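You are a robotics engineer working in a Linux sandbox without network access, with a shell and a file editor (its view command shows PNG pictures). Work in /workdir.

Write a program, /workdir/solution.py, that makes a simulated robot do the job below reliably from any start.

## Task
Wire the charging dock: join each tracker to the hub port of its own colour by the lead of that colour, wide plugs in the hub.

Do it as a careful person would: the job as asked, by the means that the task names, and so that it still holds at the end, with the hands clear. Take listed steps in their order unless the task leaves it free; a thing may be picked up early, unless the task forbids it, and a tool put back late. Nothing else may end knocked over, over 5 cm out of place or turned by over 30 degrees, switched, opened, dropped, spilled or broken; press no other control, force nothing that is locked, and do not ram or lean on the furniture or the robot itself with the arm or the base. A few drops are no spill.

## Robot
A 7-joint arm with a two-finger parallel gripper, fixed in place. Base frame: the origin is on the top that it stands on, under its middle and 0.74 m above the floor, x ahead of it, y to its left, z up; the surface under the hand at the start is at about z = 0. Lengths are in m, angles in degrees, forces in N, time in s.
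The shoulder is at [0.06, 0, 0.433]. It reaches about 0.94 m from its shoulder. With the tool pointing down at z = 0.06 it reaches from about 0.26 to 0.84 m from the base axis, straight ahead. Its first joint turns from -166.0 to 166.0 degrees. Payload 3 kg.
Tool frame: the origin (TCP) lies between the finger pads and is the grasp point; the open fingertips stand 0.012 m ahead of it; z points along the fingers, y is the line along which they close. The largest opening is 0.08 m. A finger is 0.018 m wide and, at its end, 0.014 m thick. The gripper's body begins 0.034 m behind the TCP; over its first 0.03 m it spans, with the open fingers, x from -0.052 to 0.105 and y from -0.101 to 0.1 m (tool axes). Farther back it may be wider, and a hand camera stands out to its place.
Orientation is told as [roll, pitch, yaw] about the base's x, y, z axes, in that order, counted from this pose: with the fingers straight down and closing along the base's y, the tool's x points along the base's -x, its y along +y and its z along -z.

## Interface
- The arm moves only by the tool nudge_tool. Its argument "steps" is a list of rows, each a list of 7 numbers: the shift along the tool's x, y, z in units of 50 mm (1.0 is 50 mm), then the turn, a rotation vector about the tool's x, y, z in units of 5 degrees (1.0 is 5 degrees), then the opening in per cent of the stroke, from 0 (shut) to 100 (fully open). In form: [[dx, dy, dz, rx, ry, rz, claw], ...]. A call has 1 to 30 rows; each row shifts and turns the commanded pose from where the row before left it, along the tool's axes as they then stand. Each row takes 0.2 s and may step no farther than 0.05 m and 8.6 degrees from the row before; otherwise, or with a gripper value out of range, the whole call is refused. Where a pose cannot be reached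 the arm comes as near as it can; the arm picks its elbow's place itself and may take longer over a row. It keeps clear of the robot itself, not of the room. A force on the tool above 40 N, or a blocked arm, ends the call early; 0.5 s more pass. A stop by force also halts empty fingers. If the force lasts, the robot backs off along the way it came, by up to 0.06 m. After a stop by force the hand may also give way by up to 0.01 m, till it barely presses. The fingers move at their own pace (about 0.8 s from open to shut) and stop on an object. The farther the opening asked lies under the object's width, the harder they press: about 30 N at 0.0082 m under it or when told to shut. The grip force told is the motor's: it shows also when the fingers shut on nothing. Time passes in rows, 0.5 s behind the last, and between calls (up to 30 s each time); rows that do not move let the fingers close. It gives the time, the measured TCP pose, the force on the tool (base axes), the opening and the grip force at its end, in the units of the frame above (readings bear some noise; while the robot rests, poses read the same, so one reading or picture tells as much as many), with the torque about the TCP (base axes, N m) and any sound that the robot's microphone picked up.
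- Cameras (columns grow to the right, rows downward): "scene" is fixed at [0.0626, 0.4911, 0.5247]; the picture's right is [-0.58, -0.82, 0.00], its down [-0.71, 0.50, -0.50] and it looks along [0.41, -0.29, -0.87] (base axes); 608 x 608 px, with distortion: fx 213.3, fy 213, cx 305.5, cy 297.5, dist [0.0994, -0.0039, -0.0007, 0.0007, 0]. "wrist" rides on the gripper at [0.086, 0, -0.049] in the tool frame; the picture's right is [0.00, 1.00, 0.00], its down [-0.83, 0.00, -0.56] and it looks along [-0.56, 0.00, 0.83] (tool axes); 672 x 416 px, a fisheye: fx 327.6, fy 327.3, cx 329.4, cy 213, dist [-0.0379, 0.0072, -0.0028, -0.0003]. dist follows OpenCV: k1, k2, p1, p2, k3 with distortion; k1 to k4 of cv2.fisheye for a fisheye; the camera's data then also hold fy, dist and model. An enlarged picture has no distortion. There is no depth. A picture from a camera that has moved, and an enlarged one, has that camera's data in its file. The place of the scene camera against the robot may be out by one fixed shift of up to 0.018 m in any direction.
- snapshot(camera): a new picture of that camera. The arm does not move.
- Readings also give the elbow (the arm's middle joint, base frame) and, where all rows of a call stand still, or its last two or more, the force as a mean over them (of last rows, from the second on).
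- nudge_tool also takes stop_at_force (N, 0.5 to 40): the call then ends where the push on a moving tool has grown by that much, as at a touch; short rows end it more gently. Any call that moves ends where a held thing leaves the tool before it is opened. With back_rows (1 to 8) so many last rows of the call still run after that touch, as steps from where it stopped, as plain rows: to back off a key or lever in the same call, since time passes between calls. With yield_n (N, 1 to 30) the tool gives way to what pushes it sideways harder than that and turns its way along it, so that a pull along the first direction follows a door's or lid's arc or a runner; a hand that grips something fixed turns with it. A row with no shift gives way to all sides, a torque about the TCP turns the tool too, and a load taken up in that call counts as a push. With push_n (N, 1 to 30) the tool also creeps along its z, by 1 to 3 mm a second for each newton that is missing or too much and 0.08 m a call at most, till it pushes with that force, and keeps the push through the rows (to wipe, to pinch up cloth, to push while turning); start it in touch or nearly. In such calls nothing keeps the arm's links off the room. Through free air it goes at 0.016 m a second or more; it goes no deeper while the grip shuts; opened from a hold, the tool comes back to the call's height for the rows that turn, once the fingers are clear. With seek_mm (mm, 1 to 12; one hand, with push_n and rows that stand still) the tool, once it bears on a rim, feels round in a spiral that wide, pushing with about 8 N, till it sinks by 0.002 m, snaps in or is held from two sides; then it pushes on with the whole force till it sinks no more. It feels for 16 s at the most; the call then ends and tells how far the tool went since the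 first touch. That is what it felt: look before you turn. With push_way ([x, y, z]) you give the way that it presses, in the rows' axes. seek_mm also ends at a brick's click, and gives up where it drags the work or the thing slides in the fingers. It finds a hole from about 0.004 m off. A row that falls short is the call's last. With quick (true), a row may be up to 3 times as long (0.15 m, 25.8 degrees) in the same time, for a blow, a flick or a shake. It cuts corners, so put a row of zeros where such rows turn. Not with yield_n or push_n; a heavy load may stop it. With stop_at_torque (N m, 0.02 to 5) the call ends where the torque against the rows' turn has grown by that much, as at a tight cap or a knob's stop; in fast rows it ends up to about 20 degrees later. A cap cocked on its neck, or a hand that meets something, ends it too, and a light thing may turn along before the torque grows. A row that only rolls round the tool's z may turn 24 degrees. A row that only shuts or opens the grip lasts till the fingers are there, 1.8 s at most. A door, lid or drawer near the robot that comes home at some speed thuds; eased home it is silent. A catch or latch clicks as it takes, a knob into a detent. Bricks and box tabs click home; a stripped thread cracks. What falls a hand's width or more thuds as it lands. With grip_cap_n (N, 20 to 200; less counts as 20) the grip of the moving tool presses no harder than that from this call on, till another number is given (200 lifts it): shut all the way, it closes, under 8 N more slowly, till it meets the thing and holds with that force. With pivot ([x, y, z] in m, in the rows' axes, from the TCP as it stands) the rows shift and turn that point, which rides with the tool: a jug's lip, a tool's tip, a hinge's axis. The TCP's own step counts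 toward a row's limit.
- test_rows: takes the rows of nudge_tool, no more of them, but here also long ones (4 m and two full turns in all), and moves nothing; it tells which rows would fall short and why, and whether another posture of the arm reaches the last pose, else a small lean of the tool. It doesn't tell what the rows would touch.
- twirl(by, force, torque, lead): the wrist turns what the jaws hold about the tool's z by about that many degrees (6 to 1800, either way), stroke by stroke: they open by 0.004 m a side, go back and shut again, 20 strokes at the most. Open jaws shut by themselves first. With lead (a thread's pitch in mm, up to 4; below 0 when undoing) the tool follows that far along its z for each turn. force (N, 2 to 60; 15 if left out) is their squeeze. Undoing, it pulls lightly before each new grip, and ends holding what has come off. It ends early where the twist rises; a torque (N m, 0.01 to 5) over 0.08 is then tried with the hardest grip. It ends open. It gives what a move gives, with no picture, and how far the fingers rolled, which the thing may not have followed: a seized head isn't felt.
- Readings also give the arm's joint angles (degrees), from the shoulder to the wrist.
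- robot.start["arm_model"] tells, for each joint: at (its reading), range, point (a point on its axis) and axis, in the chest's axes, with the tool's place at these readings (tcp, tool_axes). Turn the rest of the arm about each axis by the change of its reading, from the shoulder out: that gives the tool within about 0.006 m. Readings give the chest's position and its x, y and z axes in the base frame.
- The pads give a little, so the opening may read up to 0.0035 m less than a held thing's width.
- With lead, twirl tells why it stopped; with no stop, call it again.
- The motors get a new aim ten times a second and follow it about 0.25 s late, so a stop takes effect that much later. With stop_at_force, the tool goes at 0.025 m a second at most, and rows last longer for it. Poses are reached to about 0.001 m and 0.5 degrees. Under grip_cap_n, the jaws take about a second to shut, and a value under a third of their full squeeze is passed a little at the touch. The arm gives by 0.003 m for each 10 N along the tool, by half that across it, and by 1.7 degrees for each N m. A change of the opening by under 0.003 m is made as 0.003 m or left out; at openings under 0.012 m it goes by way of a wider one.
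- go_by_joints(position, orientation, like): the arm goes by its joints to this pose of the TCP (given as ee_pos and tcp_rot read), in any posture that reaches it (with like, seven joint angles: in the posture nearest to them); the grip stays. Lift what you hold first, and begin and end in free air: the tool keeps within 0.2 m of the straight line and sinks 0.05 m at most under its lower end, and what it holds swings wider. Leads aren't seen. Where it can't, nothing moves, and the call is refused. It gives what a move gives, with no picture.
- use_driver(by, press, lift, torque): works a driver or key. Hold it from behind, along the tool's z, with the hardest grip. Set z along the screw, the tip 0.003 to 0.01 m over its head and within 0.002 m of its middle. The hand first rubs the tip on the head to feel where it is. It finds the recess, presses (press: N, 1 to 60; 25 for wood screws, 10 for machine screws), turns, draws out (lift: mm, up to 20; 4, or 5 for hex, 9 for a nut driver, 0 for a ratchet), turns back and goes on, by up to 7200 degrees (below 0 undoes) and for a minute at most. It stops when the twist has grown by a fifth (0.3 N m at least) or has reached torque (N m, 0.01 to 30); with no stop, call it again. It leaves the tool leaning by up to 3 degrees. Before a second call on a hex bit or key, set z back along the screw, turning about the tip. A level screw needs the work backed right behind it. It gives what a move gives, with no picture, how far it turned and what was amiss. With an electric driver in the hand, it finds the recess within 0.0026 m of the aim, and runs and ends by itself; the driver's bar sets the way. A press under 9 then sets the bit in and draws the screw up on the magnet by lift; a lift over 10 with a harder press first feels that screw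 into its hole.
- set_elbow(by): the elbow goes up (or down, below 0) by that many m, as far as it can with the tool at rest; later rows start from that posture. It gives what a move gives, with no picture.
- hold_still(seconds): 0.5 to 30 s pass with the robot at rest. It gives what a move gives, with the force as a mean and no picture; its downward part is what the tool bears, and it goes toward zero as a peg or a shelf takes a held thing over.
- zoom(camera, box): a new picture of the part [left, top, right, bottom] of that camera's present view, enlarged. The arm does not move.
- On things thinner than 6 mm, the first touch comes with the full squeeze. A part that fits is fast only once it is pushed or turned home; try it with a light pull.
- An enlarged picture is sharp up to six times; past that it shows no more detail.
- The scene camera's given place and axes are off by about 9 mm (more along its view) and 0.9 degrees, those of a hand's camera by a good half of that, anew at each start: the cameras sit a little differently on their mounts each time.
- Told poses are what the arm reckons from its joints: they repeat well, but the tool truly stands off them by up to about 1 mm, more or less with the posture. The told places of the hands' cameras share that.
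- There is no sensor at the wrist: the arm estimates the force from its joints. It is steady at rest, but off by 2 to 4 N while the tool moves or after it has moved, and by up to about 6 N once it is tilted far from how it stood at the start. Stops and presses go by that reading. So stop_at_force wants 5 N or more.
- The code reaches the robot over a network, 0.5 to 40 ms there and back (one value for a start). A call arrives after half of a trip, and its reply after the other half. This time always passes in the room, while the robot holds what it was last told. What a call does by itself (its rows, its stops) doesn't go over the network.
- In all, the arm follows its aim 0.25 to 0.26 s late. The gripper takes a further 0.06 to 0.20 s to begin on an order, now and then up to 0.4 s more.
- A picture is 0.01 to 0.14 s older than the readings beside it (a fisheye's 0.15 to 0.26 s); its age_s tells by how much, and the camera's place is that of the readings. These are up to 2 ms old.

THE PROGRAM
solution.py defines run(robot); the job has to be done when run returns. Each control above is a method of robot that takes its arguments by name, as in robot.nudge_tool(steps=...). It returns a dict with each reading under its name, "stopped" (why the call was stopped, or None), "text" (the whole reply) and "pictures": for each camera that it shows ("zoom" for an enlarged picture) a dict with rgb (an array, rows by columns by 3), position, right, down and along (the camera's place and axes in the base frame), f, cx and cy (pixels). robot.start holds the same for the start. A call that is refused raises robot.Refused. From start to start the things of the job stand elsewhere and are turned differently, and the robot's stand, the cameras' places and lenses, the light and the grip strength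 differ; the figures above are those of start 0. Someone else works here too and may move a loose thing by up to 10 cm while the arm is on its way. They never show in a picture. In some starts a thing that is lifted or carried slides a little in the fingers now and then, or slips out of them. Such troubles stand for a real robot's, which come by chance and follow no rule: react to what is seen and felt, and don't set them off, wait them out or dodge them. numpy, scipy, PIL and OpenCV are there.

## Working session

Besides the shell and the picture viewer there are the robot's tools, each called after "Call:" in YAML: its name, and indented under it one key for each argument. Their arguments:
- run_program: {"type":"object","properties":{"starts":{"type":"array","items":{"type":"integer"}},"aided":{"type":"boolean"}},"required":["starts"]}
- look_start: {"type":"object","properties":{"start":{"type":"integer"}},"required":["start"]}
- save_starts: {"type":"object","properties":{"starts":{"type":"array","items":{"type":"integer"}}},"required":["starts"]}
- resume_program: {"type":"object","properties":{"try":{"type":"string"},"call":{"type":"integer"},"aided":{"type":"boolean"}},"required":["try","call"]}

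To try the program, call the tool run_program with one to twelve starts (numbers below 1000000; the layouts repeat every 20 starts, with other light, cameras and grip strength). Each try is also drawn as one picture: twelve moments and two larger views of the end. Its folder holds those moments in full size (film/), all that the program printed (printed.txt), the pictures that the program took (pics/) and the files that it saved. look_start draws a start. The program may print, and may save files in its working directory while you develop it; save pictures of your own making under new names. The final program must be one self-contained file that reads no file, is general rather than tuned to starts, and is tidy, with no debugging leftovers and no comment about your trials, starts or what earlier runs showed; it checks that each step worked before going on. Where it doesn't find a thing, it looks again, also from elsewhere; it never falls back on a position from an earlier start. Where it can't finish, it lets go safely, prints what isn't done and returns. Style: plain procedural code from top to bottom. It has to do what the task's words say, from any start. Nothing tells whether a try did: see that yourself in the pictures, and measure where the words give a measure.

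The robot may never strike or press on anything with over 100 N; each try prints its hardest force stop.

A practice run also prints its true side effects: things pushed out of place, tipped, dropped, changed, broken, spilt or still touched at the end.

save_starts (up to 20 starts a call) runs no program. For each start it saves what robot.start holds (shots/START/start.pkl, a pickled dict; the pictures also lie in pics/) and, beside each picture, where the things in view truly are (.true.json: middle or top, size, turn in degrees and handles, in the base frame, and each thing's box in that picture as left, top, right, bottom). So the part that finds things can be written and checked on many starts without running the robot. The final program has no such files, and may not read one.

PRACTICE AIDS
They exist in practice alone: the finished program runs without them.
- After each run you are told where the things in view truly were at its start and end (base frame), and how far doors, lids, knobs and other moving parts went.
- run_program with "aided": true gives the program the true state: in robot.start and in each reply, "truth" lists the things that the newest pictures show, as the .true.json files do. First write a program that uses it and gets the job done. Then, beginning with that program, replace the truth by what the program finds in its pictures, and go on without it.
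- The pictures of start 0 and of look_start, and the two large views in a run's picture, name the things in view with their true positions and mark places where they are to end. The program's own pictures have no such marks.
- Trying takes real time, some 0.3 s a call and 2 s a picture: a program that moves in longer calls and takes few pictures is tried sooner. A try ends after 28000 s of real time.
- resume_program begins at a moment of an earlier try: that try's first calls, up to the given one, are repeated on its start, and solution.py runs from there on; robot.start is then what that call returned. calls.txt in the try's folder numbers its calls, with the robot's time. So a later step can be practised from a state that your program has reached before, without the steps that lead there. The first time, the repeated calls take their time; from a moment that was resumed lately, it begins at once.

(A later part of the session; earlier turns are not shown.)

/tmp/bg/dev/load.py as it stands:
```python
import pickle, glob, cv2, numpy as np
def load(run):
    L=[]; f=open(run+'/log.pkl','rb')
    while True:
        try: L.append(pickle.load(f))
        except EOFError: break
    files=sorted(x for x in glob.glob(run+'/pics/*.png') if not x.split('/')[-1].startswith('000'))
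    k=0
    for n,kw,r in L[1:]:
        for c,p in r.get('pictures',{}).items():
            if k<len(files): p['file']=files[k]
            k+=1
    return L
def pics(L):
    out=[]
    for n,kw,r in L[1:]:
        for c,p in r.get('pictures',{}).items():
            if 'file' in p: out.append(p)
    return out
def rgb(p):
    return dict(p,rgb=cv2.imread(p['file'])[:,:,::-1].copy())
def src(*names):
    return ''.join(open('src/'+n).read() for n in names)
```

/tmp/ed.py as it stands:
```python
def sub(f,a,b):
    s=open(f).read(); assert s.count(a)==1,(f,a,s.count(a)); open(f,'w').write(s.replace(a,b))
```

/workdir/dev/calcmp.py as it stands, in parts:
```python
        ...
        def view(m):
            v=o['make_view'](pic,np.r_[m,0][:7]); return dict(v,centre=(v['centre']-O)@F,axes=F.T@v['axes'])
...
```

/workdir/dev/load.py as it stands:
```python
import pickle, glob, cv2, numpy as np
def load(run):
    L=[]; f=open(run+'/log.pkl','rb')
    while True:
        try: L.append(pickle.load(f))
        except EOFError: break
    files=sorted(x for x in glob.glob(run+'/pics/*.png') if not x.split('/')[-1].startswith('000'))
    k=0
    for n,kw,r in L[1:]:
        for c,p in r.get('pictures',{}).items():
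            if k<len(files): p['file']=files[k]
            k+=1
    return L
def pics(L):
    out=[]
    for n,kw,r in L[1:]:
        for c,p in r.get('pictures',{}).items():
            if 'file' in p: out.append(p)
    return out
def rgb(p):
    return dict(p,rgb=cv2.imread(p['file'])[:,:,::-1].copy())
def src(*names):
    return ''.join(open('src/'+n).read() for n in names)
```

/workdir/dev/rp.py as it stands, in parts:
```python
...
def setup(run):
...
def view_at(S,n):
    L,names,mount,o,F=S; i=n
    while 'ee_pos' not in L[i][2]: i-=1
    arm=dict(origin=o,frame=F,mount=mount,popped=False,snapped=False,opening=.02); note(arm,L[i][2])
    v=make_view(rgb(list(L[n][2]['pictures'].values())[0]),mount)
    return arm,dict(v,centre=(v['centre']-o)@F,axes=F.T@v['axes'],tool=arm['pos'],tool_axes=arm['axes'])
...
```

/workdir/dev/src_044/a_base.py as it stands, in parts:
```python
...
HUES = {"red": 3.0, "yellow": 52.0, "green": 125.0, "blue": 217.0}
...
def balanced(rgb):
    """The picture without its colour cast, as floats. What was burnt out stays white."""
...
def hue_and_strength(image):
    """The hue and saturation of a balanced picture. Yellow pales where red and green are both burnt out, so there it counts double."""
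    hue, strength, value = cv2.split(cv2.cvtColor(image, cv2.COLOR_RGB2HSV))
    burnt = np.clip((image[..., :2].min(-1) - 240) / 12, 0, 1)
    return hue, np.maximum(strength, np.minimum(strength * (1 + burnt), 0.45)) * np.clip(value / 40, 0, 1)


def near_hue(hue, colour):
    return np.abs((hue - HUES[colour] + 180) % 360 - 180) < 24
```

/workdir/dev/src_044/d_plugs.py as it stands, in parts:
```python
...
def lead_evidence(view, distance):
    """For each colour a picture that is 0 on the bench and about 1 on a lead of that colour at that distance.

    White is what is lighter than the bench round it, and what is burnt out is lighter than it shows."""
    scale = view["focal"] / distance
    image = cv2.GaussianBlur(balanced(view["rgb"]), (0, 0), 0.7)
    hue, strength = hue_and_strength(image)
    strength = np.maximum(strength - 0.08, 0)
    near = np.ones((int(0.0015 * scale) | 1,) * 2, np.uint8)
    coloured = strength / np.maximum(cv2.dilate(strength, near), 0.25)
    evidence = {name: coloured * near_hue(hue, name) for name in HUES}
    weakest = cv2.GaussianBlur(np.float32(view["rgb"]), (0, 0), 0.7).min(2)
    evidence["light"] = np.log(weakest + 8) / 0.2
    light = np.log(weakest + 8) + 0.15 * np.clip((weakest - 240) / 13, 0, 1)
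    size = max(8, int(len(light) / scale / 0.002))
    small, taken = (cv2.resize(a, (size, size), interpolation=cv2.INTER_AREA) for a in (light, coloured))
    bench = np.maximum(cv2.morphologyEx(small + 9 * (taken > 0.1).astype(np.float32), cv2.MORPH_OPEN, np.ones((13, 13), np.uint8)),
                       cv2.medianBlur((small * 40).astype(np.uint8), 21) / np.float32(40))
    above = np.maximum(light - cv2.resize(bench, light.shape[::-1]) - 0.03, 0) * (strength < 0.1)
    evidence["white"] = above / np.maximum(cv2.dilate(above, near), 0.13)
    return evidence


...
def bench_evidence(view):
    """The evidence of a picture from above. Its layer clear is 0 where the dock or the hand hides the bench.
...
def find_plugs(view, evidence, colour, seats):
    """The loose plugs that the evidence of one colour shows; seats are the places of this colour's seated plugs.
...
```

```bash
cd /workdir && sed -n 261,500p src/g_run.py; cat /tmp/y.py; cat dev/rp.py
```

```text
            return True
        if short > farthest - 0.0005:
            move(arm, leg(home - short * WAY, axes, step=0.001))
    press(arm, arm["aim"][1] - home[1] + (0.006 if hold == "body" else 0.012))
    if arm["snapped"]:
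        return True
    short = arm["pos"][1] - home[1] + 0.0005
    print("short", round(short * 1000, 1))  #dbg
    if not -0.005 < short < farthest:
        return False
    if hold == "body":
        grip = collar_grip(arm, bench, home_pose(bench, port_of(plug)) + (0, farthest, 0, 0))
        move(arm, leg(opening=arm["width"] + 0.004))
        move(arm, leg(tcp_of(grip["tip"], grip["axes"]), grip["axes"], step=0.007), leg(rows=2), leg(opening=0))
    if holds_as_meant(arm, bench, plug, "collar"):
        press(arm)
    return True


def plug_in(arm, bench, plug, grip):
    """Carry the held plug to its port, push it home, let go and look. False, still holding it, where it didn't go in.

    A plug that is held by its collar feels for the port only as a last resort, since that tips it in the fingers."""
    axes = carry_axes(grip)
    home, seated = tcp_of(seated_tip(bench, plug, grip), axes), np.r_[home_pose(bench, port_of(plug)), 0, 0]
    if not carry(arm, bench, above(home - 0.04 * WAY), axes):
        return False
    for attempt in range(3):
        expected = seated + np.r_[arm["pos"] - home, 0, 0, 0]
        seen = holds_as_meant(arm, bench, plug, grip["hold"]) and see_in_hand(arm, bench, plug, expected, attempt == 1)
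        if not seen:
            return False
        plug["kind"], pose = seen
        lined_up = line_up(arm, bench, port_of(plug), pose)
        if not lined_up:
            if abs(pose[5]) > 0.3:
                plug["on edge"] = True
                bench["on edge"].add(port_of(plug))
            return False
        home, axes, seated = lined_up
        before = home - WAY * (TIP[plug["kind"]] - SEATED_Y + 0.0025)
        unsure = attempt > 1 if grip["hold"] == "collar" else attempt > 0 or abs(pose[4]) > 0.03
        if fly(arm, leg(before - 0.006 * WAY + 0.02 * UP, axes, step=0.02), leg(before - 0.004 * WAY, step=0.008), leg(before)) \
                and push_home(arm, bench, plug, grip["hold"], home, unsure):
            let_go(arm)
            bench["limits"][port_of(plug)], bench["missed"][port_of(plug)] = 0.0, []
            confirm_seat(arm, bench, port_of(plug))
            return True
        fly(arm, leg(before - 0.004 * WAY, axes, step=0.006), leg(above(home - 0.04 * WAY), step=0.02), leg())
    return False


def deliver(arm, bench, plug, grip):
    """Bring the held plug into its port if it is held for that, else to a better place on the bench."""
    bench["plugs"] = [other for other in bench["plugs"] if port_of(other) != port_of(plug)]
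    if grip["cord"] > STIFF_CORD:
        lay_off(arm, bench, plug, 0.012)
        return
    if grip["hold"] in ("body", "collar") and not bench["waiting"]:
        if plug_in(arm, bench, plug, grip):
            return
        bench["missed"][port_of(plug)].append(grip)
    if arm["width"] > 0.0004:
        put_down(arm, bench, plug, grip)
    else:
        let_go(arm)


def seated_plug(port, pose):
    return {"colour": port[0], "kind": port[1], "pose": pose, "score": 1.0, "on edge": False, "wideness": 0.0}


def unplug(arm, bench, port):
    """Draw a tracker's plug out by its body and lay it on the bench, so that the twist can go out of its cord. Its mate goes next."""
    pose = look_at_seat(arm, bench, port)
    if port not in bench["seated"]:
        return
    print("=====", *port, "unplug")  #dbg
    grip = dict(collar_grip(arm, bench, pose), hold="body", place=-0.005, tilt=14, axes=tool_axes(WAY, 14), opening=0.019,
                tip=pose[:3] - 0.005 * WAY - 0.003 * UP)
    bench["seated"].remove(port)
    bench["proud"].discard(port)
    if take(arm, bench, seated_plug(port, pose), grip):
        if move(arm, leg(arm["aim"] - 0.014 * WAY, step=0.001), leg(arm["aim"] - 0.025 * WAY, step=0.006)):
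            bench["waiting"] = mate_of(port)
            put_down(arm, bench, seated_plug(port, pose), grip)
            bench["waiting"], bench["moved"] = None, mate_of(port)
            bench["patience"][mate_of(port)] = bench["tries"][mate_of(port)] + 7
            return
        let_go(arm)
    bench["seated"].add(port)
    look_at_seat(arm, bench, port)


def handle(arm, bench, port, plug):
    """One try at a loose plug. One that doesn't show, or shows badly, may be in its port after all; else it is sought along its cord.

    A wide plug that its cord keeps on edge, or that can't be got in for another reason, has its other end freed."""
    bench["tries"][port] += 1
    bench["moved"] = None
    at_port = plug is None or (plug["score"] < 0.7 and np.linalg.norm((plug["pose"] - home_pose(bench, port))[:2]) < 0.025)
    if at_port and bench["tries"][port] > 1:
        look_at_seat(arm, bench, port)
        if port in bench["seated"]:
            return
    missed = bench["missed"][port]
    doubtful = plug is None or (len(missed) % 2 and (plug["score"] < 0.6 or missed[-2:] == [None, None]))
    seen = guess_plug(arm, bench, port) if doubtful else inspect(arm, bench, plug)
    if not seen:
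        missed.append(None)
        return
    plug, view, evidence = seen
    twisted = plug["on edge"] or port in bench["on edge"]
    plug["on edge"] |= twisted and 0 < plug["score"] < 0.86
    bench["on edge"].discard(port)
    print("=====", plug["colour"], plug["kind"], round(plug["score"], 2), (plug["pose"][:2] * 1000).round(1), round((np.degrees(plug["pose"][3]) + 270) % 360 - 180), plug["on edge"], round(plug["wideness"], 2))  #dbg
    if port[1] == "wide" and mate_of(port) in bench["seated"] and bench["tries"][port] % (3 if twisted else 12) == 0:
        unplug(arm, bench, mate_of(port))
        return
    grip = plan_grip(arm, bench, plug, view, evidence)
    if grip and grip["hold"] == "cord":
        follow_arch(arm, bench, plug, grip, view)
    if grip and take(arm, bench, plug, grip):
        missed.clear()
        deliver(arm, bench, plug, grip)
    else:
        missed.append(grip)
        bench["moved"] = port if grip and grip["hold"] == "rolling" else None


def make_room(arm, bench, plug, other):
    """Lay another plug aside, so that this one can go next."""
    bench["waiting"] = port_of(plug)
    handle(arm, bench, port_of(other), other)
    bench["waiting"], bench["moved"] = None, port_of(plug)


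def reseat(arm, bench, port):
    """One try at a plug that isn't known to be home: press it in, or on every other try draw it out and plug it in anew.

    Where the fingers miss it, it may droop from its port or stand up from it. Unless it is then held straight by its collar,
    it is laid on the bench."""
    pose = look_at_seat(arm, bench, port)
    bench["reseated"][port] += 1
    if port not in bench["proud"]:
        return
    print("=====", *port, "proud")  #dbg
    bench["seated"].remove(port)
    stands_out = pose[1] > bench["limits"][port]
    out, up = ((0, 0), (0, -0.008), (0.004, 0.003), (0, -0.016))[len(bench["missed"][port]) % 4]
    plug = seated_plug(port, pose + (0, out, up, 0))
    grip = dict(collar_grip(arm, bench, plug["pose"]), hold="any" if stands_out else "collar")
    arm["snapped"] = False
    if take(arm, bench, plug, grip):
        bench["missed"][port], width = [], arm["width"]
        if up >= 0 and holds_as_meant(arm, bench, plug, "collar"):
            grip["hold"] = "collar"
        straight = above(np.array([bench["ports"][port], arm["aim"][1]]), arm["aim"][2])
        move(arm, leg(straight, tool_axes(WAY, grip["tilt"]), step=0.003))
        if not stands_out or (grip["hold"] == "collar" and bench["reseated"][port] % 2):
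            press(arm)
        elif fly(arm, leg(arm["aim"] - 0.02 * WAY, step=0.005)) and arm["width"] > width - 0.0012:
            bench["proud"].remove(port)
            deliver(arm, bench, plug, grip)
            return
        let_go(arm)
    else:
        bench["missed"][port].append(grip)
    confirm_seat(arm, bench, port)


def find_ports(arm):
    """The ports' places, measured anew where the first pictures of the dock don't agree."""
    for afresh in (False, True, True):
        hub = search_hub(arm, afresh)
        ports = hub and measure_dock(arm, hub)
        if ports:
            return ports
    return None


def first_look(arm, ports):
    """What is known of the bench after one look over it. Curl tells on which side of the narrow plugs the wide ones lie."""
    bench = {"ports": ports, "seated": set(), "proud": set(), "on edge": set(), "plugs": [], "moved": None, "waiting": None,
             "limits": dict.fromkeys(ports, 0.0), "tries": dict.fromkeys(ports, 0), "reseated": dict.fromkeys(ports, 0),
             "patience": dict.fromkeys(ports, 9),
             "missed": {port: [] for port in ports}, "laid": {port: [] for port in ports},
             "map": {colour: np.zeros(MAP_SHAPE, np.float32) for colour in COLOURS}}
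    survey(arm, bench)
    places = {port_of(plug): plug["pose"][0] for plug in bench["plugs"]}
    gaps = [x - places.get(mate_of(port), x) for port, x in places.items() if port[1] == "wide"]
    overlaps = {(upper, plug["colour"]) for plug in bench["plugs"] for upper in HUES
                if upper != plug["colour"] and overlap(bench, plug, upper) > 0}
    middles = {colour: np.mean([x for port, x in places.items() if port[0] == colour] or [np.inf]) for colour in COLOURS}
    return dict(bench, curl=1 if sum(gaps) >= 0 else -1, overlaps=overlaps, middles=middles)


def run(robot):
    arm = {"robot": robot, "mount": np.zeros(6), "opening": 0.08, "origin": np.zeros(3), "frame": np.eye(3),
           "popped": False, "snapped": False}
    note(arm, robot.start)
    ports = find_ports(arm)
    if ports is None:
        print("Not done: the dock's ports were not found, so no lead is plugged in.")
        return
    print(ports)  #dbg
    arm["opening"] = 0.022
    bench = first_look(arm, ports)
    surveys, checked = 0, False
    for _ in range(MOST_STEPS):
        proud = [port for port in sorted(bench["proud"]) if bench["reseated"][port] < MOST_RESEATS]
        lost = [port for port in lost_ports(bench) if bench["tries"][port] < MOST_TRIES]
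        plug = next_plug(bench)
        if arm["popped"] or not (plug or proud or checked):
            check_seats(arm, bench)
            checked = True
        elif lost and surveys < (1 if plug else 2):
            survey(arm, bench, closely=surveys > 0)
            surveys += 1
        elif proud or plug or lost:
            before = len(bench["seated"]), lost_ports(bench)
            if proud:
                reseat(arm, bench, proud[0])
            elif plug and in_the_way(bench, plug):
                make_room(arm, bench, plug, in_the_way(bench, plug))
            else:
                handle(arm, bench, port_of(plug) if plug else min(lost, key=bench["tries"].get), plug)
            checked = False
            if (len(bench["seated"]), lost_ports(bench)) != before or not bench["plugs"]:
                surveys = 0
        else:
            break
        if arm["reply"]["t"] > LIMIT: break  #dbg
    fly(arm, *rise(arm), leg(np.array([0.0, 0.15, 0.18]), tool_axes(WAY, 30)))
    look(arm)  #dbg
    left = [f"{kind} {colour}" for colour, kind in ports if (colour, kind) not in bench["seated"] - bench["proud"]]
    print("Not done: these plugs are not in their ports: " + ", ".join(left) if left else "All five leads are plugged in.")
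LIMIT = 1400  #dbg
import sys; sys.path.insert(0,'dev')
exec(open('dev/rp.py').read().split("if __name__")[0])
S=setup('runs/047_start264'); ims=[]
for n in (16,18):
    arm,v=view_at(S,n); ev=bench_evidence(v)
    print(n,[(p['colour'],round(p['score'],2),(p['pose'][:2]*1000).round(),round(p['wideness'],2)) for c in ('yellow',) for p in find_plugs(v,ev,c,[])])
    ims.append(np.hstack([v['rgb'][:,:,::-1],np.repeat((np.clip(ev['yellow'],0,1)*255).astype(np.uint8)[...,None],3,2),np.clip(balanced(v['rgb']),0,255).astype(np.uint8)[:,:,::-1]]))
    for P in ([.032,.044,.009],[.091,.052,.009],[.06,.05,0]):
        px=project(v,np.array(P)); print(P,sample(v['rgb'],px),sample(balanced(v['rgb']),px),sample(ev['yellow'],px))
cv2.imwrite('/tmp/m.png',cv2.resize(np.vstack(ims),None,fx=.75,fy=.75,interpolation=cv2.INTER_AREA)); print(v['rgb'].shape)
"""Replay the grip planning on a real run's pictures: rp.py RUN call...  (call = the zoom before '=====')"""
import sys,re,glob; sys.path.insert(0,'dev')
from load import *
np.set_printoptions(suppress=True,linewidth=200,legacy='1.25')
exec(''.join(open(f).read() for f in sorted(glob.glob('src/[a-z]_*.py'))))
PORTS={('green','wide'):-0.058,('red','wide'):-0.029,('yellow','wide'):0,('white','wide'):0.029,('blue','wide'):0.058,('green','narrow'):-0.262,('white','narrow'):-0.19,('blue','narrow'):-0.118,('red','narrow'):0.118,('yellow','narrow'):0.19}
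in_reach=lambda *a:True
def setup(run):
    L=load(run); names={}; n=0
    for l in open(run+'/trace.txt'):
        m=re.match(r'\s+#(\d+)',l)
        if m: n=int(m[1])
        if l.startswith('=====') and 'proud' not in l: names[n]=tuple(l.split()[1:3])
        if l.startswith('calibration'): g=re.findall(r'\[(.*?)\]',l); mount=np.array(g[0].split(),float)/1000; o=np.array(g[1].split(),float)/1000
    if len(mount)==7: mount=mount[:6]+[0,0,0.18*mount[6],0,0,0]
    return L,names,mount,np.r_[o[:2],0],spin(UP*o[3])
def view_at(S,n):
    L,names,mount,o,F=S; i=n
    while 'ee_pos' not in L[i][2]: i-=1
    arm=dict(origin=o,frame=F,mount=mount,popped=False,snapped=False,opening=.02); note(arm,L[i][2])
    v=make_view(rgb(list(L[n][2]['pictures'].values())[0]),mount)
    return arm,dict(v,centre=(v['centre']-o)@F,axes=F.T@v['axes'],tool=arm['pos'],tool_axes=arm['axes'])
def truth_at(S,n):
    T={}
    for f,kw,r in S[0][:n+1]:
        for t in r.get('truth',[]): T[t['name']]=t
    return {(k.split()[1],k.split()[0]):((np.array(t['centre'])-S[3])@S[4],np.radians(t['yaw']+90),t['tilt']) for k,t in T.items() if k.endswith('plug')}
def bench_at(S,n):
    T=truth_at(S,n); seated={k for k,t in T.items() if t[0][2]>.025 and t[0][1]<.022}
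    return dict(waiting=None,curl=1,ports=PORTS,seated=seated,proud=set(),tries=dict.fromkeys(PORTS,1),missed={k:[] for k in PORTS},map={c:np.zeros(MAP_SHAPE,np.float32) for c in COLOURS},
        plugs=[dict(colour=k[0],kind=k[1],pose=np.r_[t[0][:2],LYING_Z,t[1]],score=1,wideness=.3 if k[1]=='wide' else -.3,**{'on edge':False}) for k,t in T.items() if k not in seated])
if __name__=='__main__':
    ims=[]
    for a in sys.argv[1:]:
        if a.startswith('runs'): S=setup(a); continue
        n=int(a); arm,view=view_at(S,n); bench=bench_at(S,n); ev=bench_evidence(view); c,k=S[1][n]
        for cc in COLOURS:
            if missing(bench,cc): update_plugs(bench,view,ev,cc)
        plug=[p for p in bench['plugs'] if (p['colour'],p['kind'])==(c,k)][0]
        keep={}; _c=clutter_round
        def clutter_round(*a): keep['c']=_c(*a); keep['cord']=a[-1]; return keep['c']
        print(n,c,k,end=' '); g=plan_grip(arm,bench,plug,view,ev); clutter_round=_c; low,w,air=keep['c'][:3]
        im=view['rgb'][:,:,::-1].copy()
        def dots(P,col,r=1):
            for p in project(view,P): cv2.circle(im,tuple(np.clip(p,-999,9999).astype(int).tolist()),r,col,-1)
        for wt,col in ((LOOSE,(255,255,0)),(THICK,(0,128,255)),(TIED,(255,0,255))): dots(lying(low[w==wt]),col,2)
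        dots(hanging(air),(0,0,0),1); dots(keep['cord'],(0,255,255),2)
        if g:
            for t,col in ((g['tip']+g['run-in'],(255,255,255)),(g['tip'],(0,0,255))):
                for s in (-1,1):
                    Q=np.array([(x,s*(g['opening']/2+y),0) for x,y in ((-.009,0),(.009,0),(.009,.014),(-.009,.014))])@g['axes'].T+t
                    cv2.polylines(im,[project(view,Q).astype(np.int32)],True,col,2)
        cv2.putText(im,'#%d %s %s'%(n,c,k),(5,26),0,0.9,(0,0,255),2); ims.append(cv2.resize(im,(560,560),interpolation=cv2.INTER_AREA))
    c=min(3,len(ims))
    while len(ims)%c: ims.append(0*ims[0])
    cv2.imwrite('/tmp/m.png',np.vstack([np.hstack(ims[i:i+c]) for i in range(0,len(ims),c)]))
```

```bash
cd /workdir && python3 /tmp/y.py
```

```text
16 []
[0.032, 0.044, 0.009] [255 255 254] [255. 255. 255.] 0.0
[0.091, 0.052, 0.009] [255 255 253] [255. 255. 255.] 0.0
[0.06, 0.05, 0] [255 255 254] [255.  254.5 255. ] 0.0
18 []
[0.032, 0.044, 0.009] [255 255 238] [255.      255.      249.24786] 0.0
[0.091, 0.052, 0.009] [255 255 252] [255. 255. 255.] 0.0
[0.06, 0.05, 0] [255 255 255] [255. 255. 255.] 0.0
(672, 672, 3)
```

View /tmp/m.png

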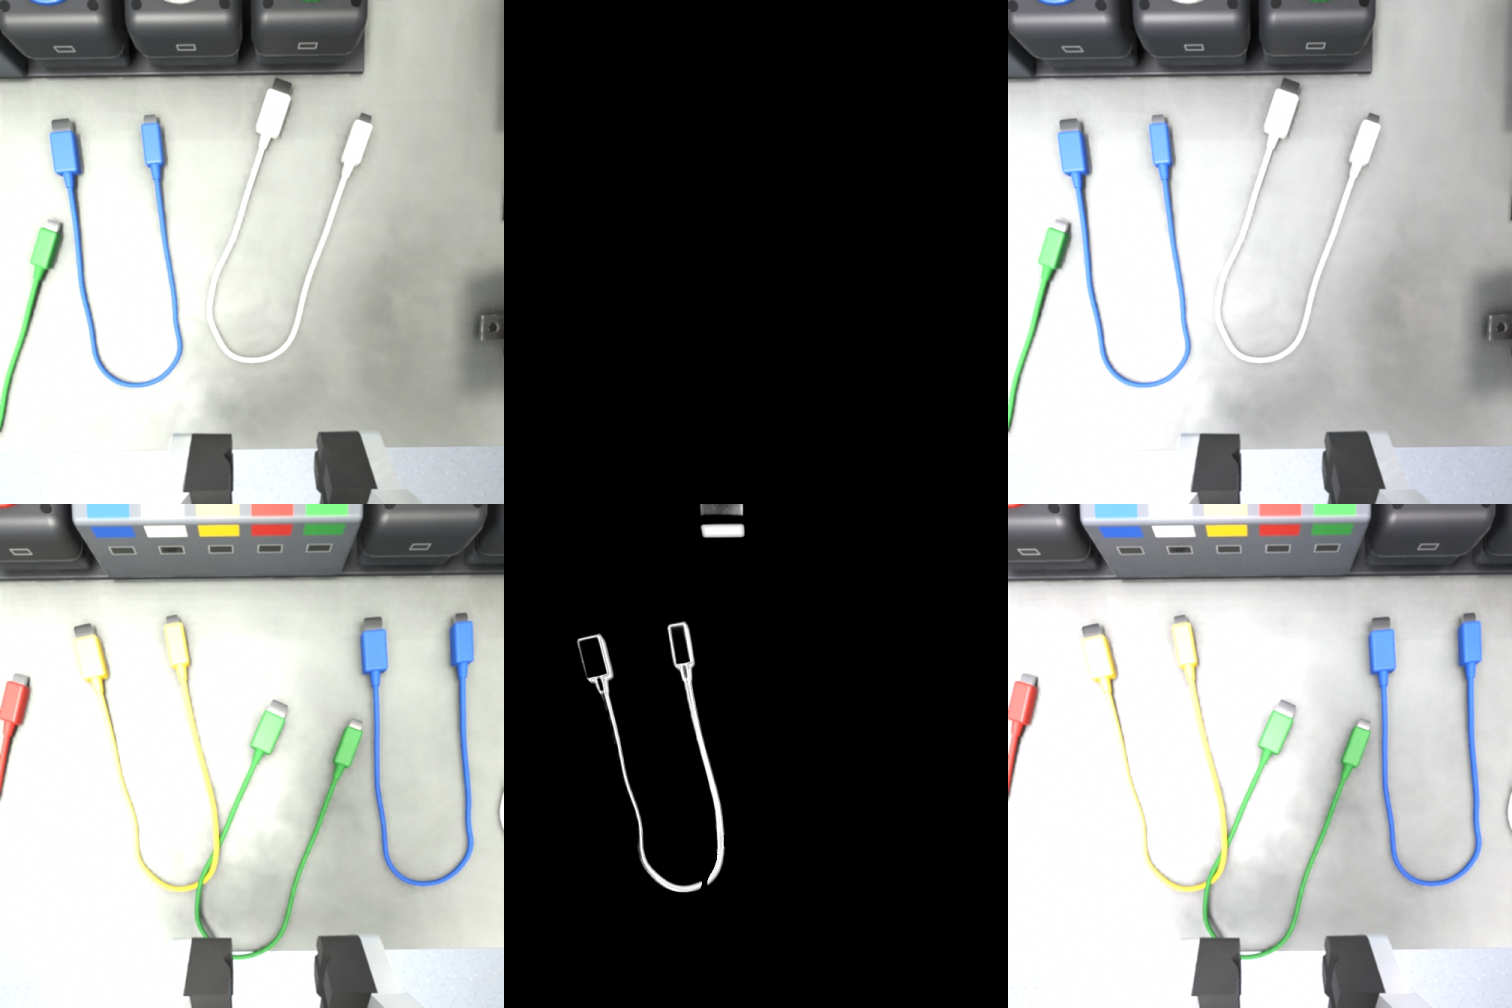

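```bash
cd /workdir && cat /tmp/ed.py; python3 - <<'E'
import sys; sys.path.insert(0,'/tmp')
from ed import sub
sub('src/d_plugs.py','''    White is what is lighter than the bench round it, and what is burnt out is lighter than it shows."""
    scale = view["focal"] / distance
    image = cv2.GaussianBlur(balanced(view["rgb"]), (0, 0), 0.7)
    hue, strength = hue_and_strength(image)
''','''    White is what is lighter than the bench round it, and what is burnt out is lighter than it shows.
    A small burnt-out patch within a yellow rim is the top of a yellow plug in glare."""
    scale = view["focal"] / distance
    image = cv2.GaussianBlur(balanced(view["rgb"]), (0, 0), 0.7)
    hue, strength = hue_and_strength(image)
    patches = ndimage.label(~near_hue(hue, "yellow") | (strength < 0.14))[0]
    tops = (patches > 0) & (np.bincount(patches.ravel())[patches] < 0.0005 * scale ** 2) & (image[..., :2].min(-1) > 248)
    hue[tops], strength[tops] = HUES["yellow"], 0.35
''')
E
python3 /tmp/y.py; cat dev/wtest.py
```

```text
def sub(f,a,b):
    s=open(f).read(); assert s.count(a)==1,(f,a,s.count(a)); open(f,'w').write(s.replace(a,b))
16 []
[0.032, 0.044, 0.009] [255 255 254] [255. 255. 255.] 0.0
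[0.091, 0.052, 0.009] [255 255 253] [255. 255. 255.] 0.0
[0.06, 0.05, 0] [255 255 254] [255.  254.5 255. ] 0.0
18 [('yellow', 0.71, array([33., 43.]), -0.17), ('yellow', 0.72, array([33., 43.]), -0.13)]
[0.032, 0.044, 0.009] [255 255 238] [255.      255.      249.24786] 1.0
[0.091, 0.052, 0.009] [255 255 252] [255. 255. 255.] 0.0
[0.06, 0.05, 0] [255 255 255] [255. 255. 255.] 0.0
(672, 672, 3)
import sys,pickle,glob; sys.path.insert(0,'dev'); SRC=sys.argv[1]
exec(open('dev/rp.py').read().split("if __name__")[0].replace("'src/","SRC+'/"))
D=pickle.load(open('dev/wset.pkl','rb')); R=[]; false=[]
for run,n,v,T in D:
    ev=bench_evidence(v)
    F=[p for p in find_plugs(v,ev,'white',[]) if plainly_seen(v,ev,p['pose'][:3],0.012) and abs(p['pose'][0])<.4 and p['pose'][1]<.29]
    for kind,t in T.items():
        if not plainly_seen(v,ev,t[:3],0.016): continue
        near=[p for p in F if np.linalg.norm(p['pose'][:2]-t[:2])<.008]
        bright=np.median(sample(v['rgb'].min(2),project(v,t[:3]+0.025*np.array([heading(a) for a in np.arange(12)*.52]))))
        if near: p=max(near,key=lambda p:p['score']); R.append((p['score'],(p['wideness']>0)==(kind=='wide') and not p['on edge'],np.linalg.norm(p['pose'][:2]-t[:2])*1000,abs((p['pose'][3]-t[3]+np.pi)%(2*np.pi)-np.pi),bright))
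        else: R.append((0,0,0,0,bright))
        if R[-1][0]<.65 or not R[-1][1] or R[-1][3]>.15: print('  ',run[5:],n,kind,np.round(R[-1],2))
    false+=[(run[5:],n,round(p['score'],2)) for p in F if all(np.linalg.norm(p['pose'][:2]-t[:2])>.008 for t in T.values())]
a=np.array(R); print(len(a),'found',(a[:,0]>0).sum(),'kind',a[:,1].sum(),'scores',np.percentile(a[:,0],[3,10,25,50]).round(2),'err',np.percentile(a[:,2],[50,90]).round(2),'false',false); print(np.percentile(a[:,4],[10,50,75,90]))
```

View /tmp/m.png

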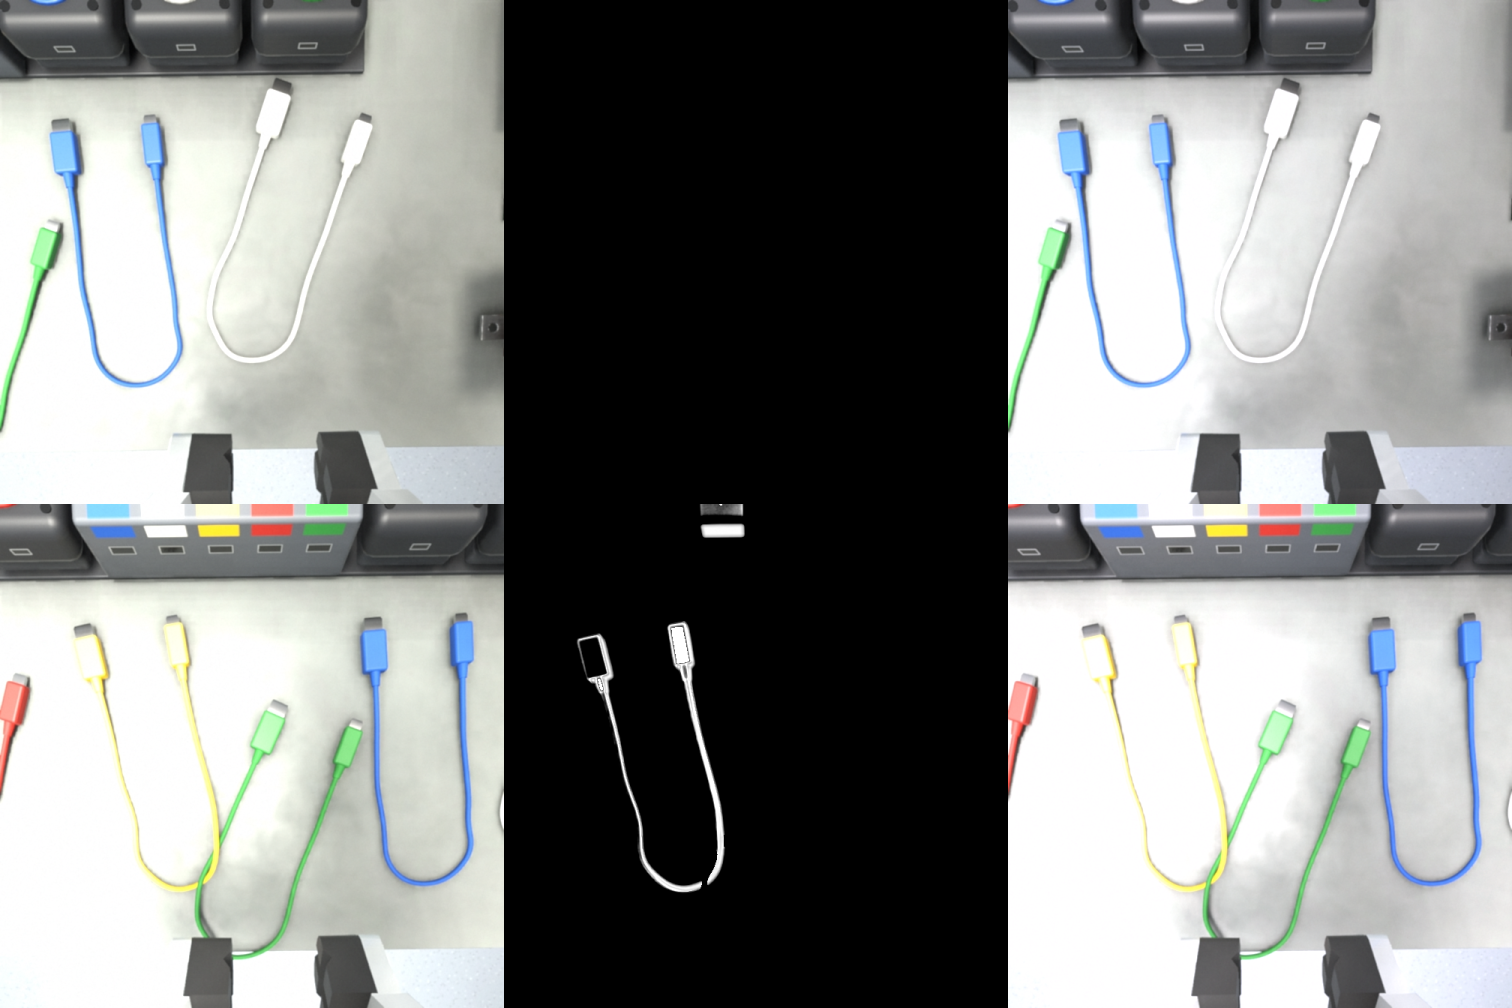

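```bash
cd /workdir && python3 - <<'E'
import sys; sys.path.insert(0,'/tmp')
from ed import sub
sub('src/d_plugs.py','''    patches = ndimage.label(~near_hue(hue, "yellow") | (strength < 0.14))[0]
    tops = (patches > 0) & (np.bincount(patches.ravel())[patches] < 0.0005 * scale ** 2) & (image[..., :2].min(-1) > 248)
    hue[tops], strength[tops] = HUES["yellow"], 0.35
    strength = np.maximum(strength - 0.08, 0)
    near = np.ones((int(0.0015 * scale) | 1,) * 2, np.uint8)
''','''    near = np.ones((int(0.0015 * scale) | 1,) * 2, np.uint8)
    patches = ndimage.label(cv2.dilate(np.uint8(near_hue(hue, "yellow") & (strength > 0.11)), near) == 0)[0]
    enclosed = (patches > 0) & (np.bincount(patches.ravel())[patches] < 0.0004 * scale ** 2)
    tops = (cv2.dilate(np.uint8(enclosed), near, iterations=2) > 0) & (image[..., :2].min(-1) > 248)
    hue[tops], strength[tops] = HUES["yellow"], 0.4
    strength = np.maximum(strength - 0.08, 0)
''')
E
python3 /tmp/y.py; ls -d runs/04[1-7]*start* | tr '\n' ' '
```

```text
16 []
[0.032, 0.044, 0.009] [255 255 254] [255. 255. 255.] 0.0
[0.091, 0.052, 0.009] [255 255 253] [255. 255. 255.] 0.0
[0.06, 0.05, 0] [255 255 254] [255.  254.5 255. ] 0.0
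18 [('yellow', 0.75, array([91., 50.]), 0.2), ('yellow', 0.71, array([32., 43.]), -0.17), ('yellow', 0.71, array([33., 43.]), -0.13), ('yellow', 0.43, array([90., 53.]), 0.13)]
[0.032, 0.044, 0.009] [255 255 238] [255.      255.      249.24786] 1.0
[0.091, 0.052, 0.009] [255 255 252] [255. 255. 255.] 1.0
[0.06, 0.05, 0] [255 255 255] [255. 255. 255.] 0.0
(672, 672, 3)
runs/041_start256 runs/041_start257 runs/041_start260 runs/041_start261 runs/041_start264 runs/041_start265 runs/041_start268 runs/041_start273 runs/041_start274 runs/041_start276 runs/041_start277 runs/041_start284 runs/042_start264 runs/042_start285 runs/042_start288 runs/042_start293 runs/042_start294 runs/042_start296 runs/042_start297 runs/042_start298 runs/042_start300 runs/042_start301 runs/042_start302 runs/042_start304 runs/043_start305 runs/043_start306 runs/043_start307 runs/043_start309 runs/043_start310 runs/043_start313 runs/043_start316 runs/043_start317 runs/043_start319 runs/043_start320 runs/043_start324 runs/043_start344 runs/047_start264 runs/047_start330 runs/047_start342 runs/047_start351 runs/047_start352 runs/047_start356 runs/047_start360 runs/047_start363 runs/047_start369 runs/047_start370 runs/047_start377 runs/047_start378 
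```

View /tmp/m.png

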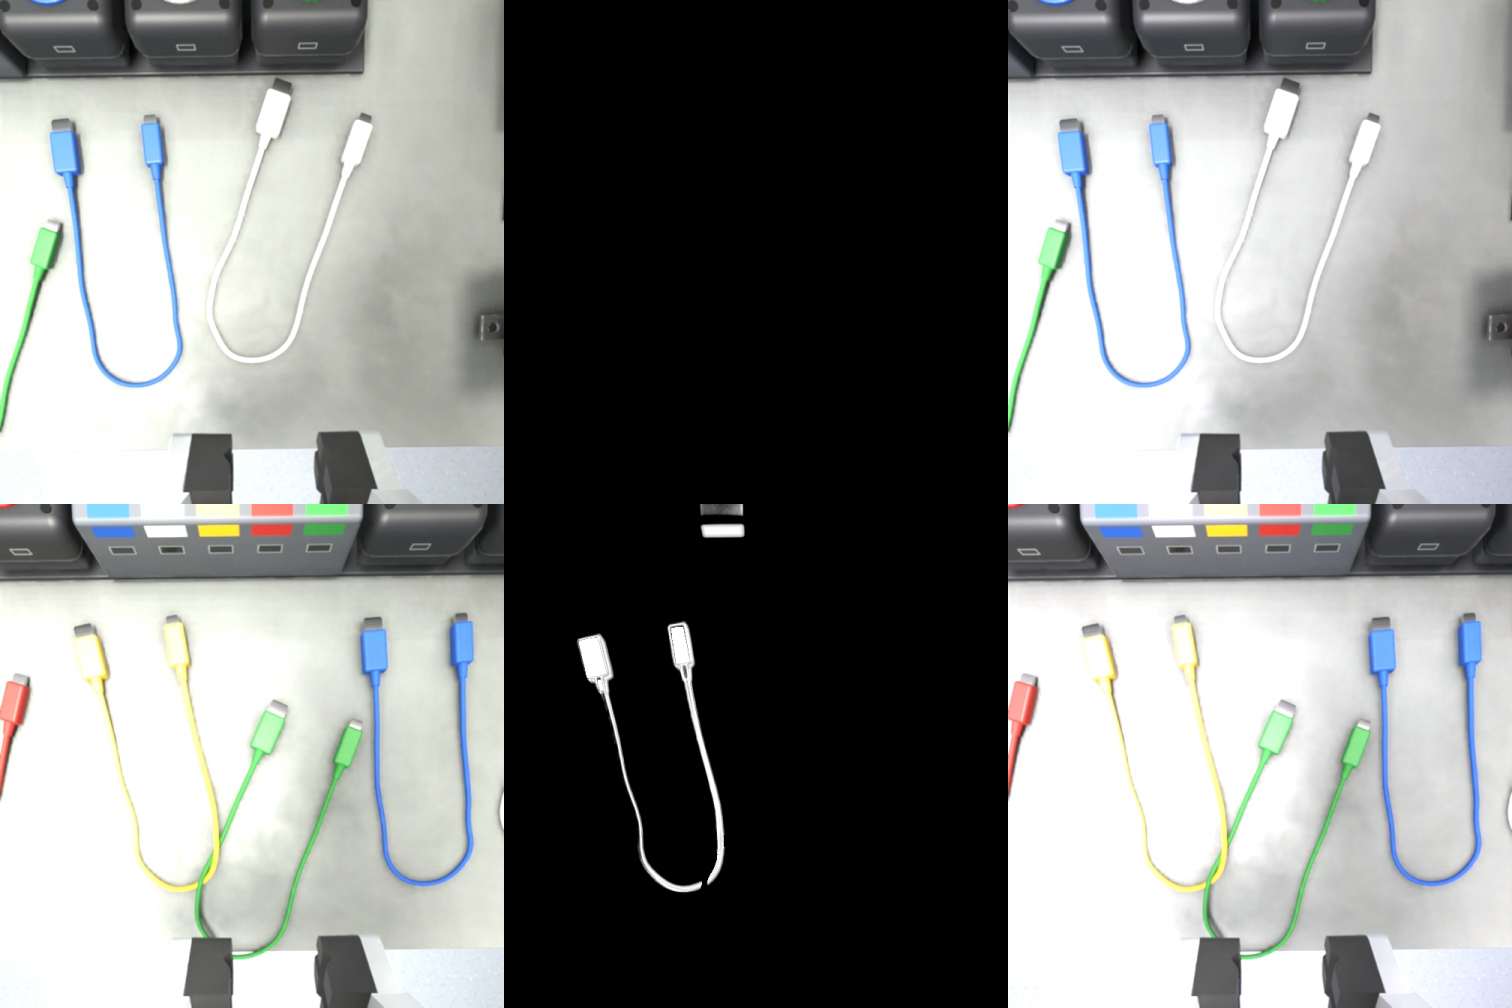

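```bash
cd /workdir && cat > /tmp/yreg.py <<'E'
import sys,glob,re; sys.path.insert(0,'dev')
exec(open('dev/rp.py').read().split("if __name__")[0])
OLD={}; exec(''.join(open(f).read() for f in sorted(glob.glob('dev/src_044/[a-z]_*.py'))),OLD)
for run in sorted(glob.glob('runs/04[37]_start*')):
    S=setup(run); L=S[0]
    zs=[i for i,(f,kw,r) in enumerate(L) if f=='zoom' and kw['box'][2]-kw['box'][0]==330][:8]
    for n in zs:
        try: arm,v=view_at(S,n)
        except Exception as e: print(run,n,e); break
        a=OLD['bench_evidence'](v); b=bench_evidence(v)
        d=(np.abs(a['yellow']-b['yellow'])*a['clear']>.3).sum()
        if d>20:
            f=lambda ev,c:[(round(p['score'],2),*(p['pose'][:2]*1000).round().tolist(),round(p['wideness'],2)) for p in find_plugs(v,ev,c,[]) if p['score']>.5]
            print(run,n,d,'\n   old',f(a,'yellow'),'\n   new',f(b,'yellow'))
E
time python3 /tmp/yreg.py; for r in runs/04[37]_start*; do echo $r $(grep calibration $r/trace.txt | tail -1); done
```

```text
runs/047_start264 18 2337 
   old [] 
   new [(0.75, 91.0, 50.0, 0.2), (0.71, 32.0, 43.0, -0.17), (0.71, 33.0, 43.0, -0.13)]
runs/047_start264 24 134 
   old [(0.73, 31.0, 44.0, -0.16), (0.54, 31.0, 46.0, -0.13)] 
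   new [(0.73, 31.0, 44.0, -0.16), (0.54, 31.0, 46.0, -0.13)]
runs/047_start264 40 123 
   old [(0.64, 34.0, 42.0, -0.11)] 
   new [(0.64, 34.0, 42.0, -0.11)]
runs/047_start352 18 718 
   old [(0.67, 121.0, 79.0, 0.15)] 
   new [(0.67, 66.0, 96.0, -0.14), (0.67, 121.0, 79.0, 0.15), (0.59, 67.0, 99.0, -0.35)]
runs/047_start377 18 466 
   old [(0.73, 115.0, 91.0, 0.23), (0.72, 114.0, 91.0, 0.22), (0.52, 61.0, 124.0, -0.52)] 
   new [(0.73, 115.0, 91.0, 0.23), (0.78, 60.0, 119.0, -0.2), (0.72, 114.0, 91.0, 0.22)]
runs/043_start305 calibration [ 3.61 0.45 -1.49 -1.07 9.31 -2.21] [375.3 272.19 0.42 -1.04] 0.39 [60, 60, 54, 204, 204, 44, 36]
runs/043_start306 calibration [-0.05 -1.03 -2.61 -6.97 -3.65 1.79] [323.79 221.77 0.23 -0.86] 0.38 [60, 60, 60, 204, 204, 26, 38]
runs/043_start307 calibration [-2.19 1.88 5.02 -2.82 -5.12 3.7 ] [375.43 269.89 0.09 -1.26] 0.29 [60, 58, 60, 204, 204, 26, 36]
runs/043_start309 calibration [-7.24 0.55 -0.59 2.57 14.26 12.94] [274.17 220.39 0.86 -2.6 ] 0.42 [60, 60, 78, 204, 204, 26, 38]
runs/043_start310 calibration [ 0.32 -2.82 0.46 0.41 1.78 2.37] [373.83 270.44 0.63 -1.84] 0.32 [60, 60, 64, 204, 204, 28, 36]
runs/043_start313 calibration [-2.07 3.53 -0.88 3.58 1.21 -4.8 ] [374.91 271.77 0.09 0. ] 0.3 [60, 60, 70, 204, 204, 40, 38]
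runs/043_start316 calibration [-2.12 0.94 -1.32 -6.47 8.72 -0.68] [375.65 270.33 0.62 -0.14] 0.35 [60, 60, 62, 204, 200, 38, 38]
runs/043_start317 calibration [ 2.45 6.1 1. -5.11 4.93 -14.86] [373.97 271.42 -0.25 -1.14] 0.22 [60, 60, 60, 204, 204, 42, 36]
runs/043_start319 calibration [ -2.17 -1.94 4.77 -10.96 -8.59 6.53] [375.59 271.13 1.48 -3.58] 0.33 [60, 58, 64, 204, 202, 0, 38]
runs/043_start320 calibration [-4.57 1.32 4.04 3.32 2.79 3.25] [275.04 271.58 0.45 -1.21] 0.29 [60, 60, 74, 204, 204, 24, 38]
runs/043_start324 calibration [ -3.28 -3.08 -4.69 2.74 -3.35 -11.6 ] [373.71 271.9 0.02 4.96] 0.25 [60, 60, 76, 192, 206, 40, 42]
runs/043_start344 calibration [ -2.55 -0.65 -15.61 -0.88 4.19 -15.34] [374.62 271.22 0.95 0.63] 0.26 [60, 42, 66, 204, 216, 46, 50]
runs/047_start264 calibration [-5.97 7.2 1.27 -5.77 4.66 18.85] [374.69 273.26 -0.03 -1.94] 0.29 [130, 54, 30, 184, 204, 20, 38]
runs/047_start330 calibration [-0.95 4.12 -2.08 -2.97 6.96 12.44] [374.25 271.23 -0.18 -0.17] 0.15 [60, 60, 60, 200, 200, 40, 36]
runs/047_start342 calibration [ 0.6 4.27 -7.88 17.75 -1.2 -7.58] [274.93 269.83 0.2 -1. ] 0.26 [60, 60, 64, 204, 212, 34, 40]
runs/047_start351 calibration [-2.54 2.47 5.43 -9.05 -2.73 -3.41] [374.72 270.59 0.16 2.42] 0.33 [60, 60, 60, 204, 204, 26, 36]
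runs/047_start352 calibration [ 0.82 7.71 -0.1 8.16 -1.09 0.48] [375.1 271.62 0.23 -0.51] 0.31 [60, 60, 60, 204, 204, 40, 36]
runs/047_start356 calibration [ -3.13 -2.36 -5.11 -0.63 -6.8 -10.78] [375.06 270.65 -0.07 2.98] 0.33 [60, 60, 74, 204, 206, 38, 38]
runs/047_start360 calibration [ 0.07 -0.99 -1. -3.15 12.91 11.39] [275.21 270.13 0.01 -0.4 ] 0.23 [60, 60, 60, 204, 204, 28, 36]
runs/047_start363 calibration [ 4.11 -1.4 1.46 -3.25 4.21 -2.2 ] [325.82 220.44 0.21 0.2 ] 0.27 [60, 60, 60, 204, 204, 28, 36]
runs/047_start369 calibration [-0.2 3.44 5.49 -1.53 -9.14 0.38] [275.94 220.15 -0.82 -0.84] 0.34 [60, 60, 60, 202, 204, 24, 36]
runs/047_start370 calibration [-2.59 0.8 5.9 -4.74 -9. 1.71] [375.49 271.72 -0.5 0.66] 0.25 [60, 60, 60, 204, 204, 26, 38]
runs/047_start377 calibration [-1.11 -3.68 4.91 0.65 9.66 3.42] [375.22 270.28 0.31 -0.82] 0.22 [60, 60, 64, 204, 204, 40, 36]
runs/047_start378 calibration [ 0.44 -1.96 -3.47 6.35 -4.07 4. ] [375.12 270.72 0.84 -1.98] 0.21 [60, 60, 62, 204, 204, 42, 40]
real	3m13.172s
user	3m13.135s
sys	0m1.086s
```

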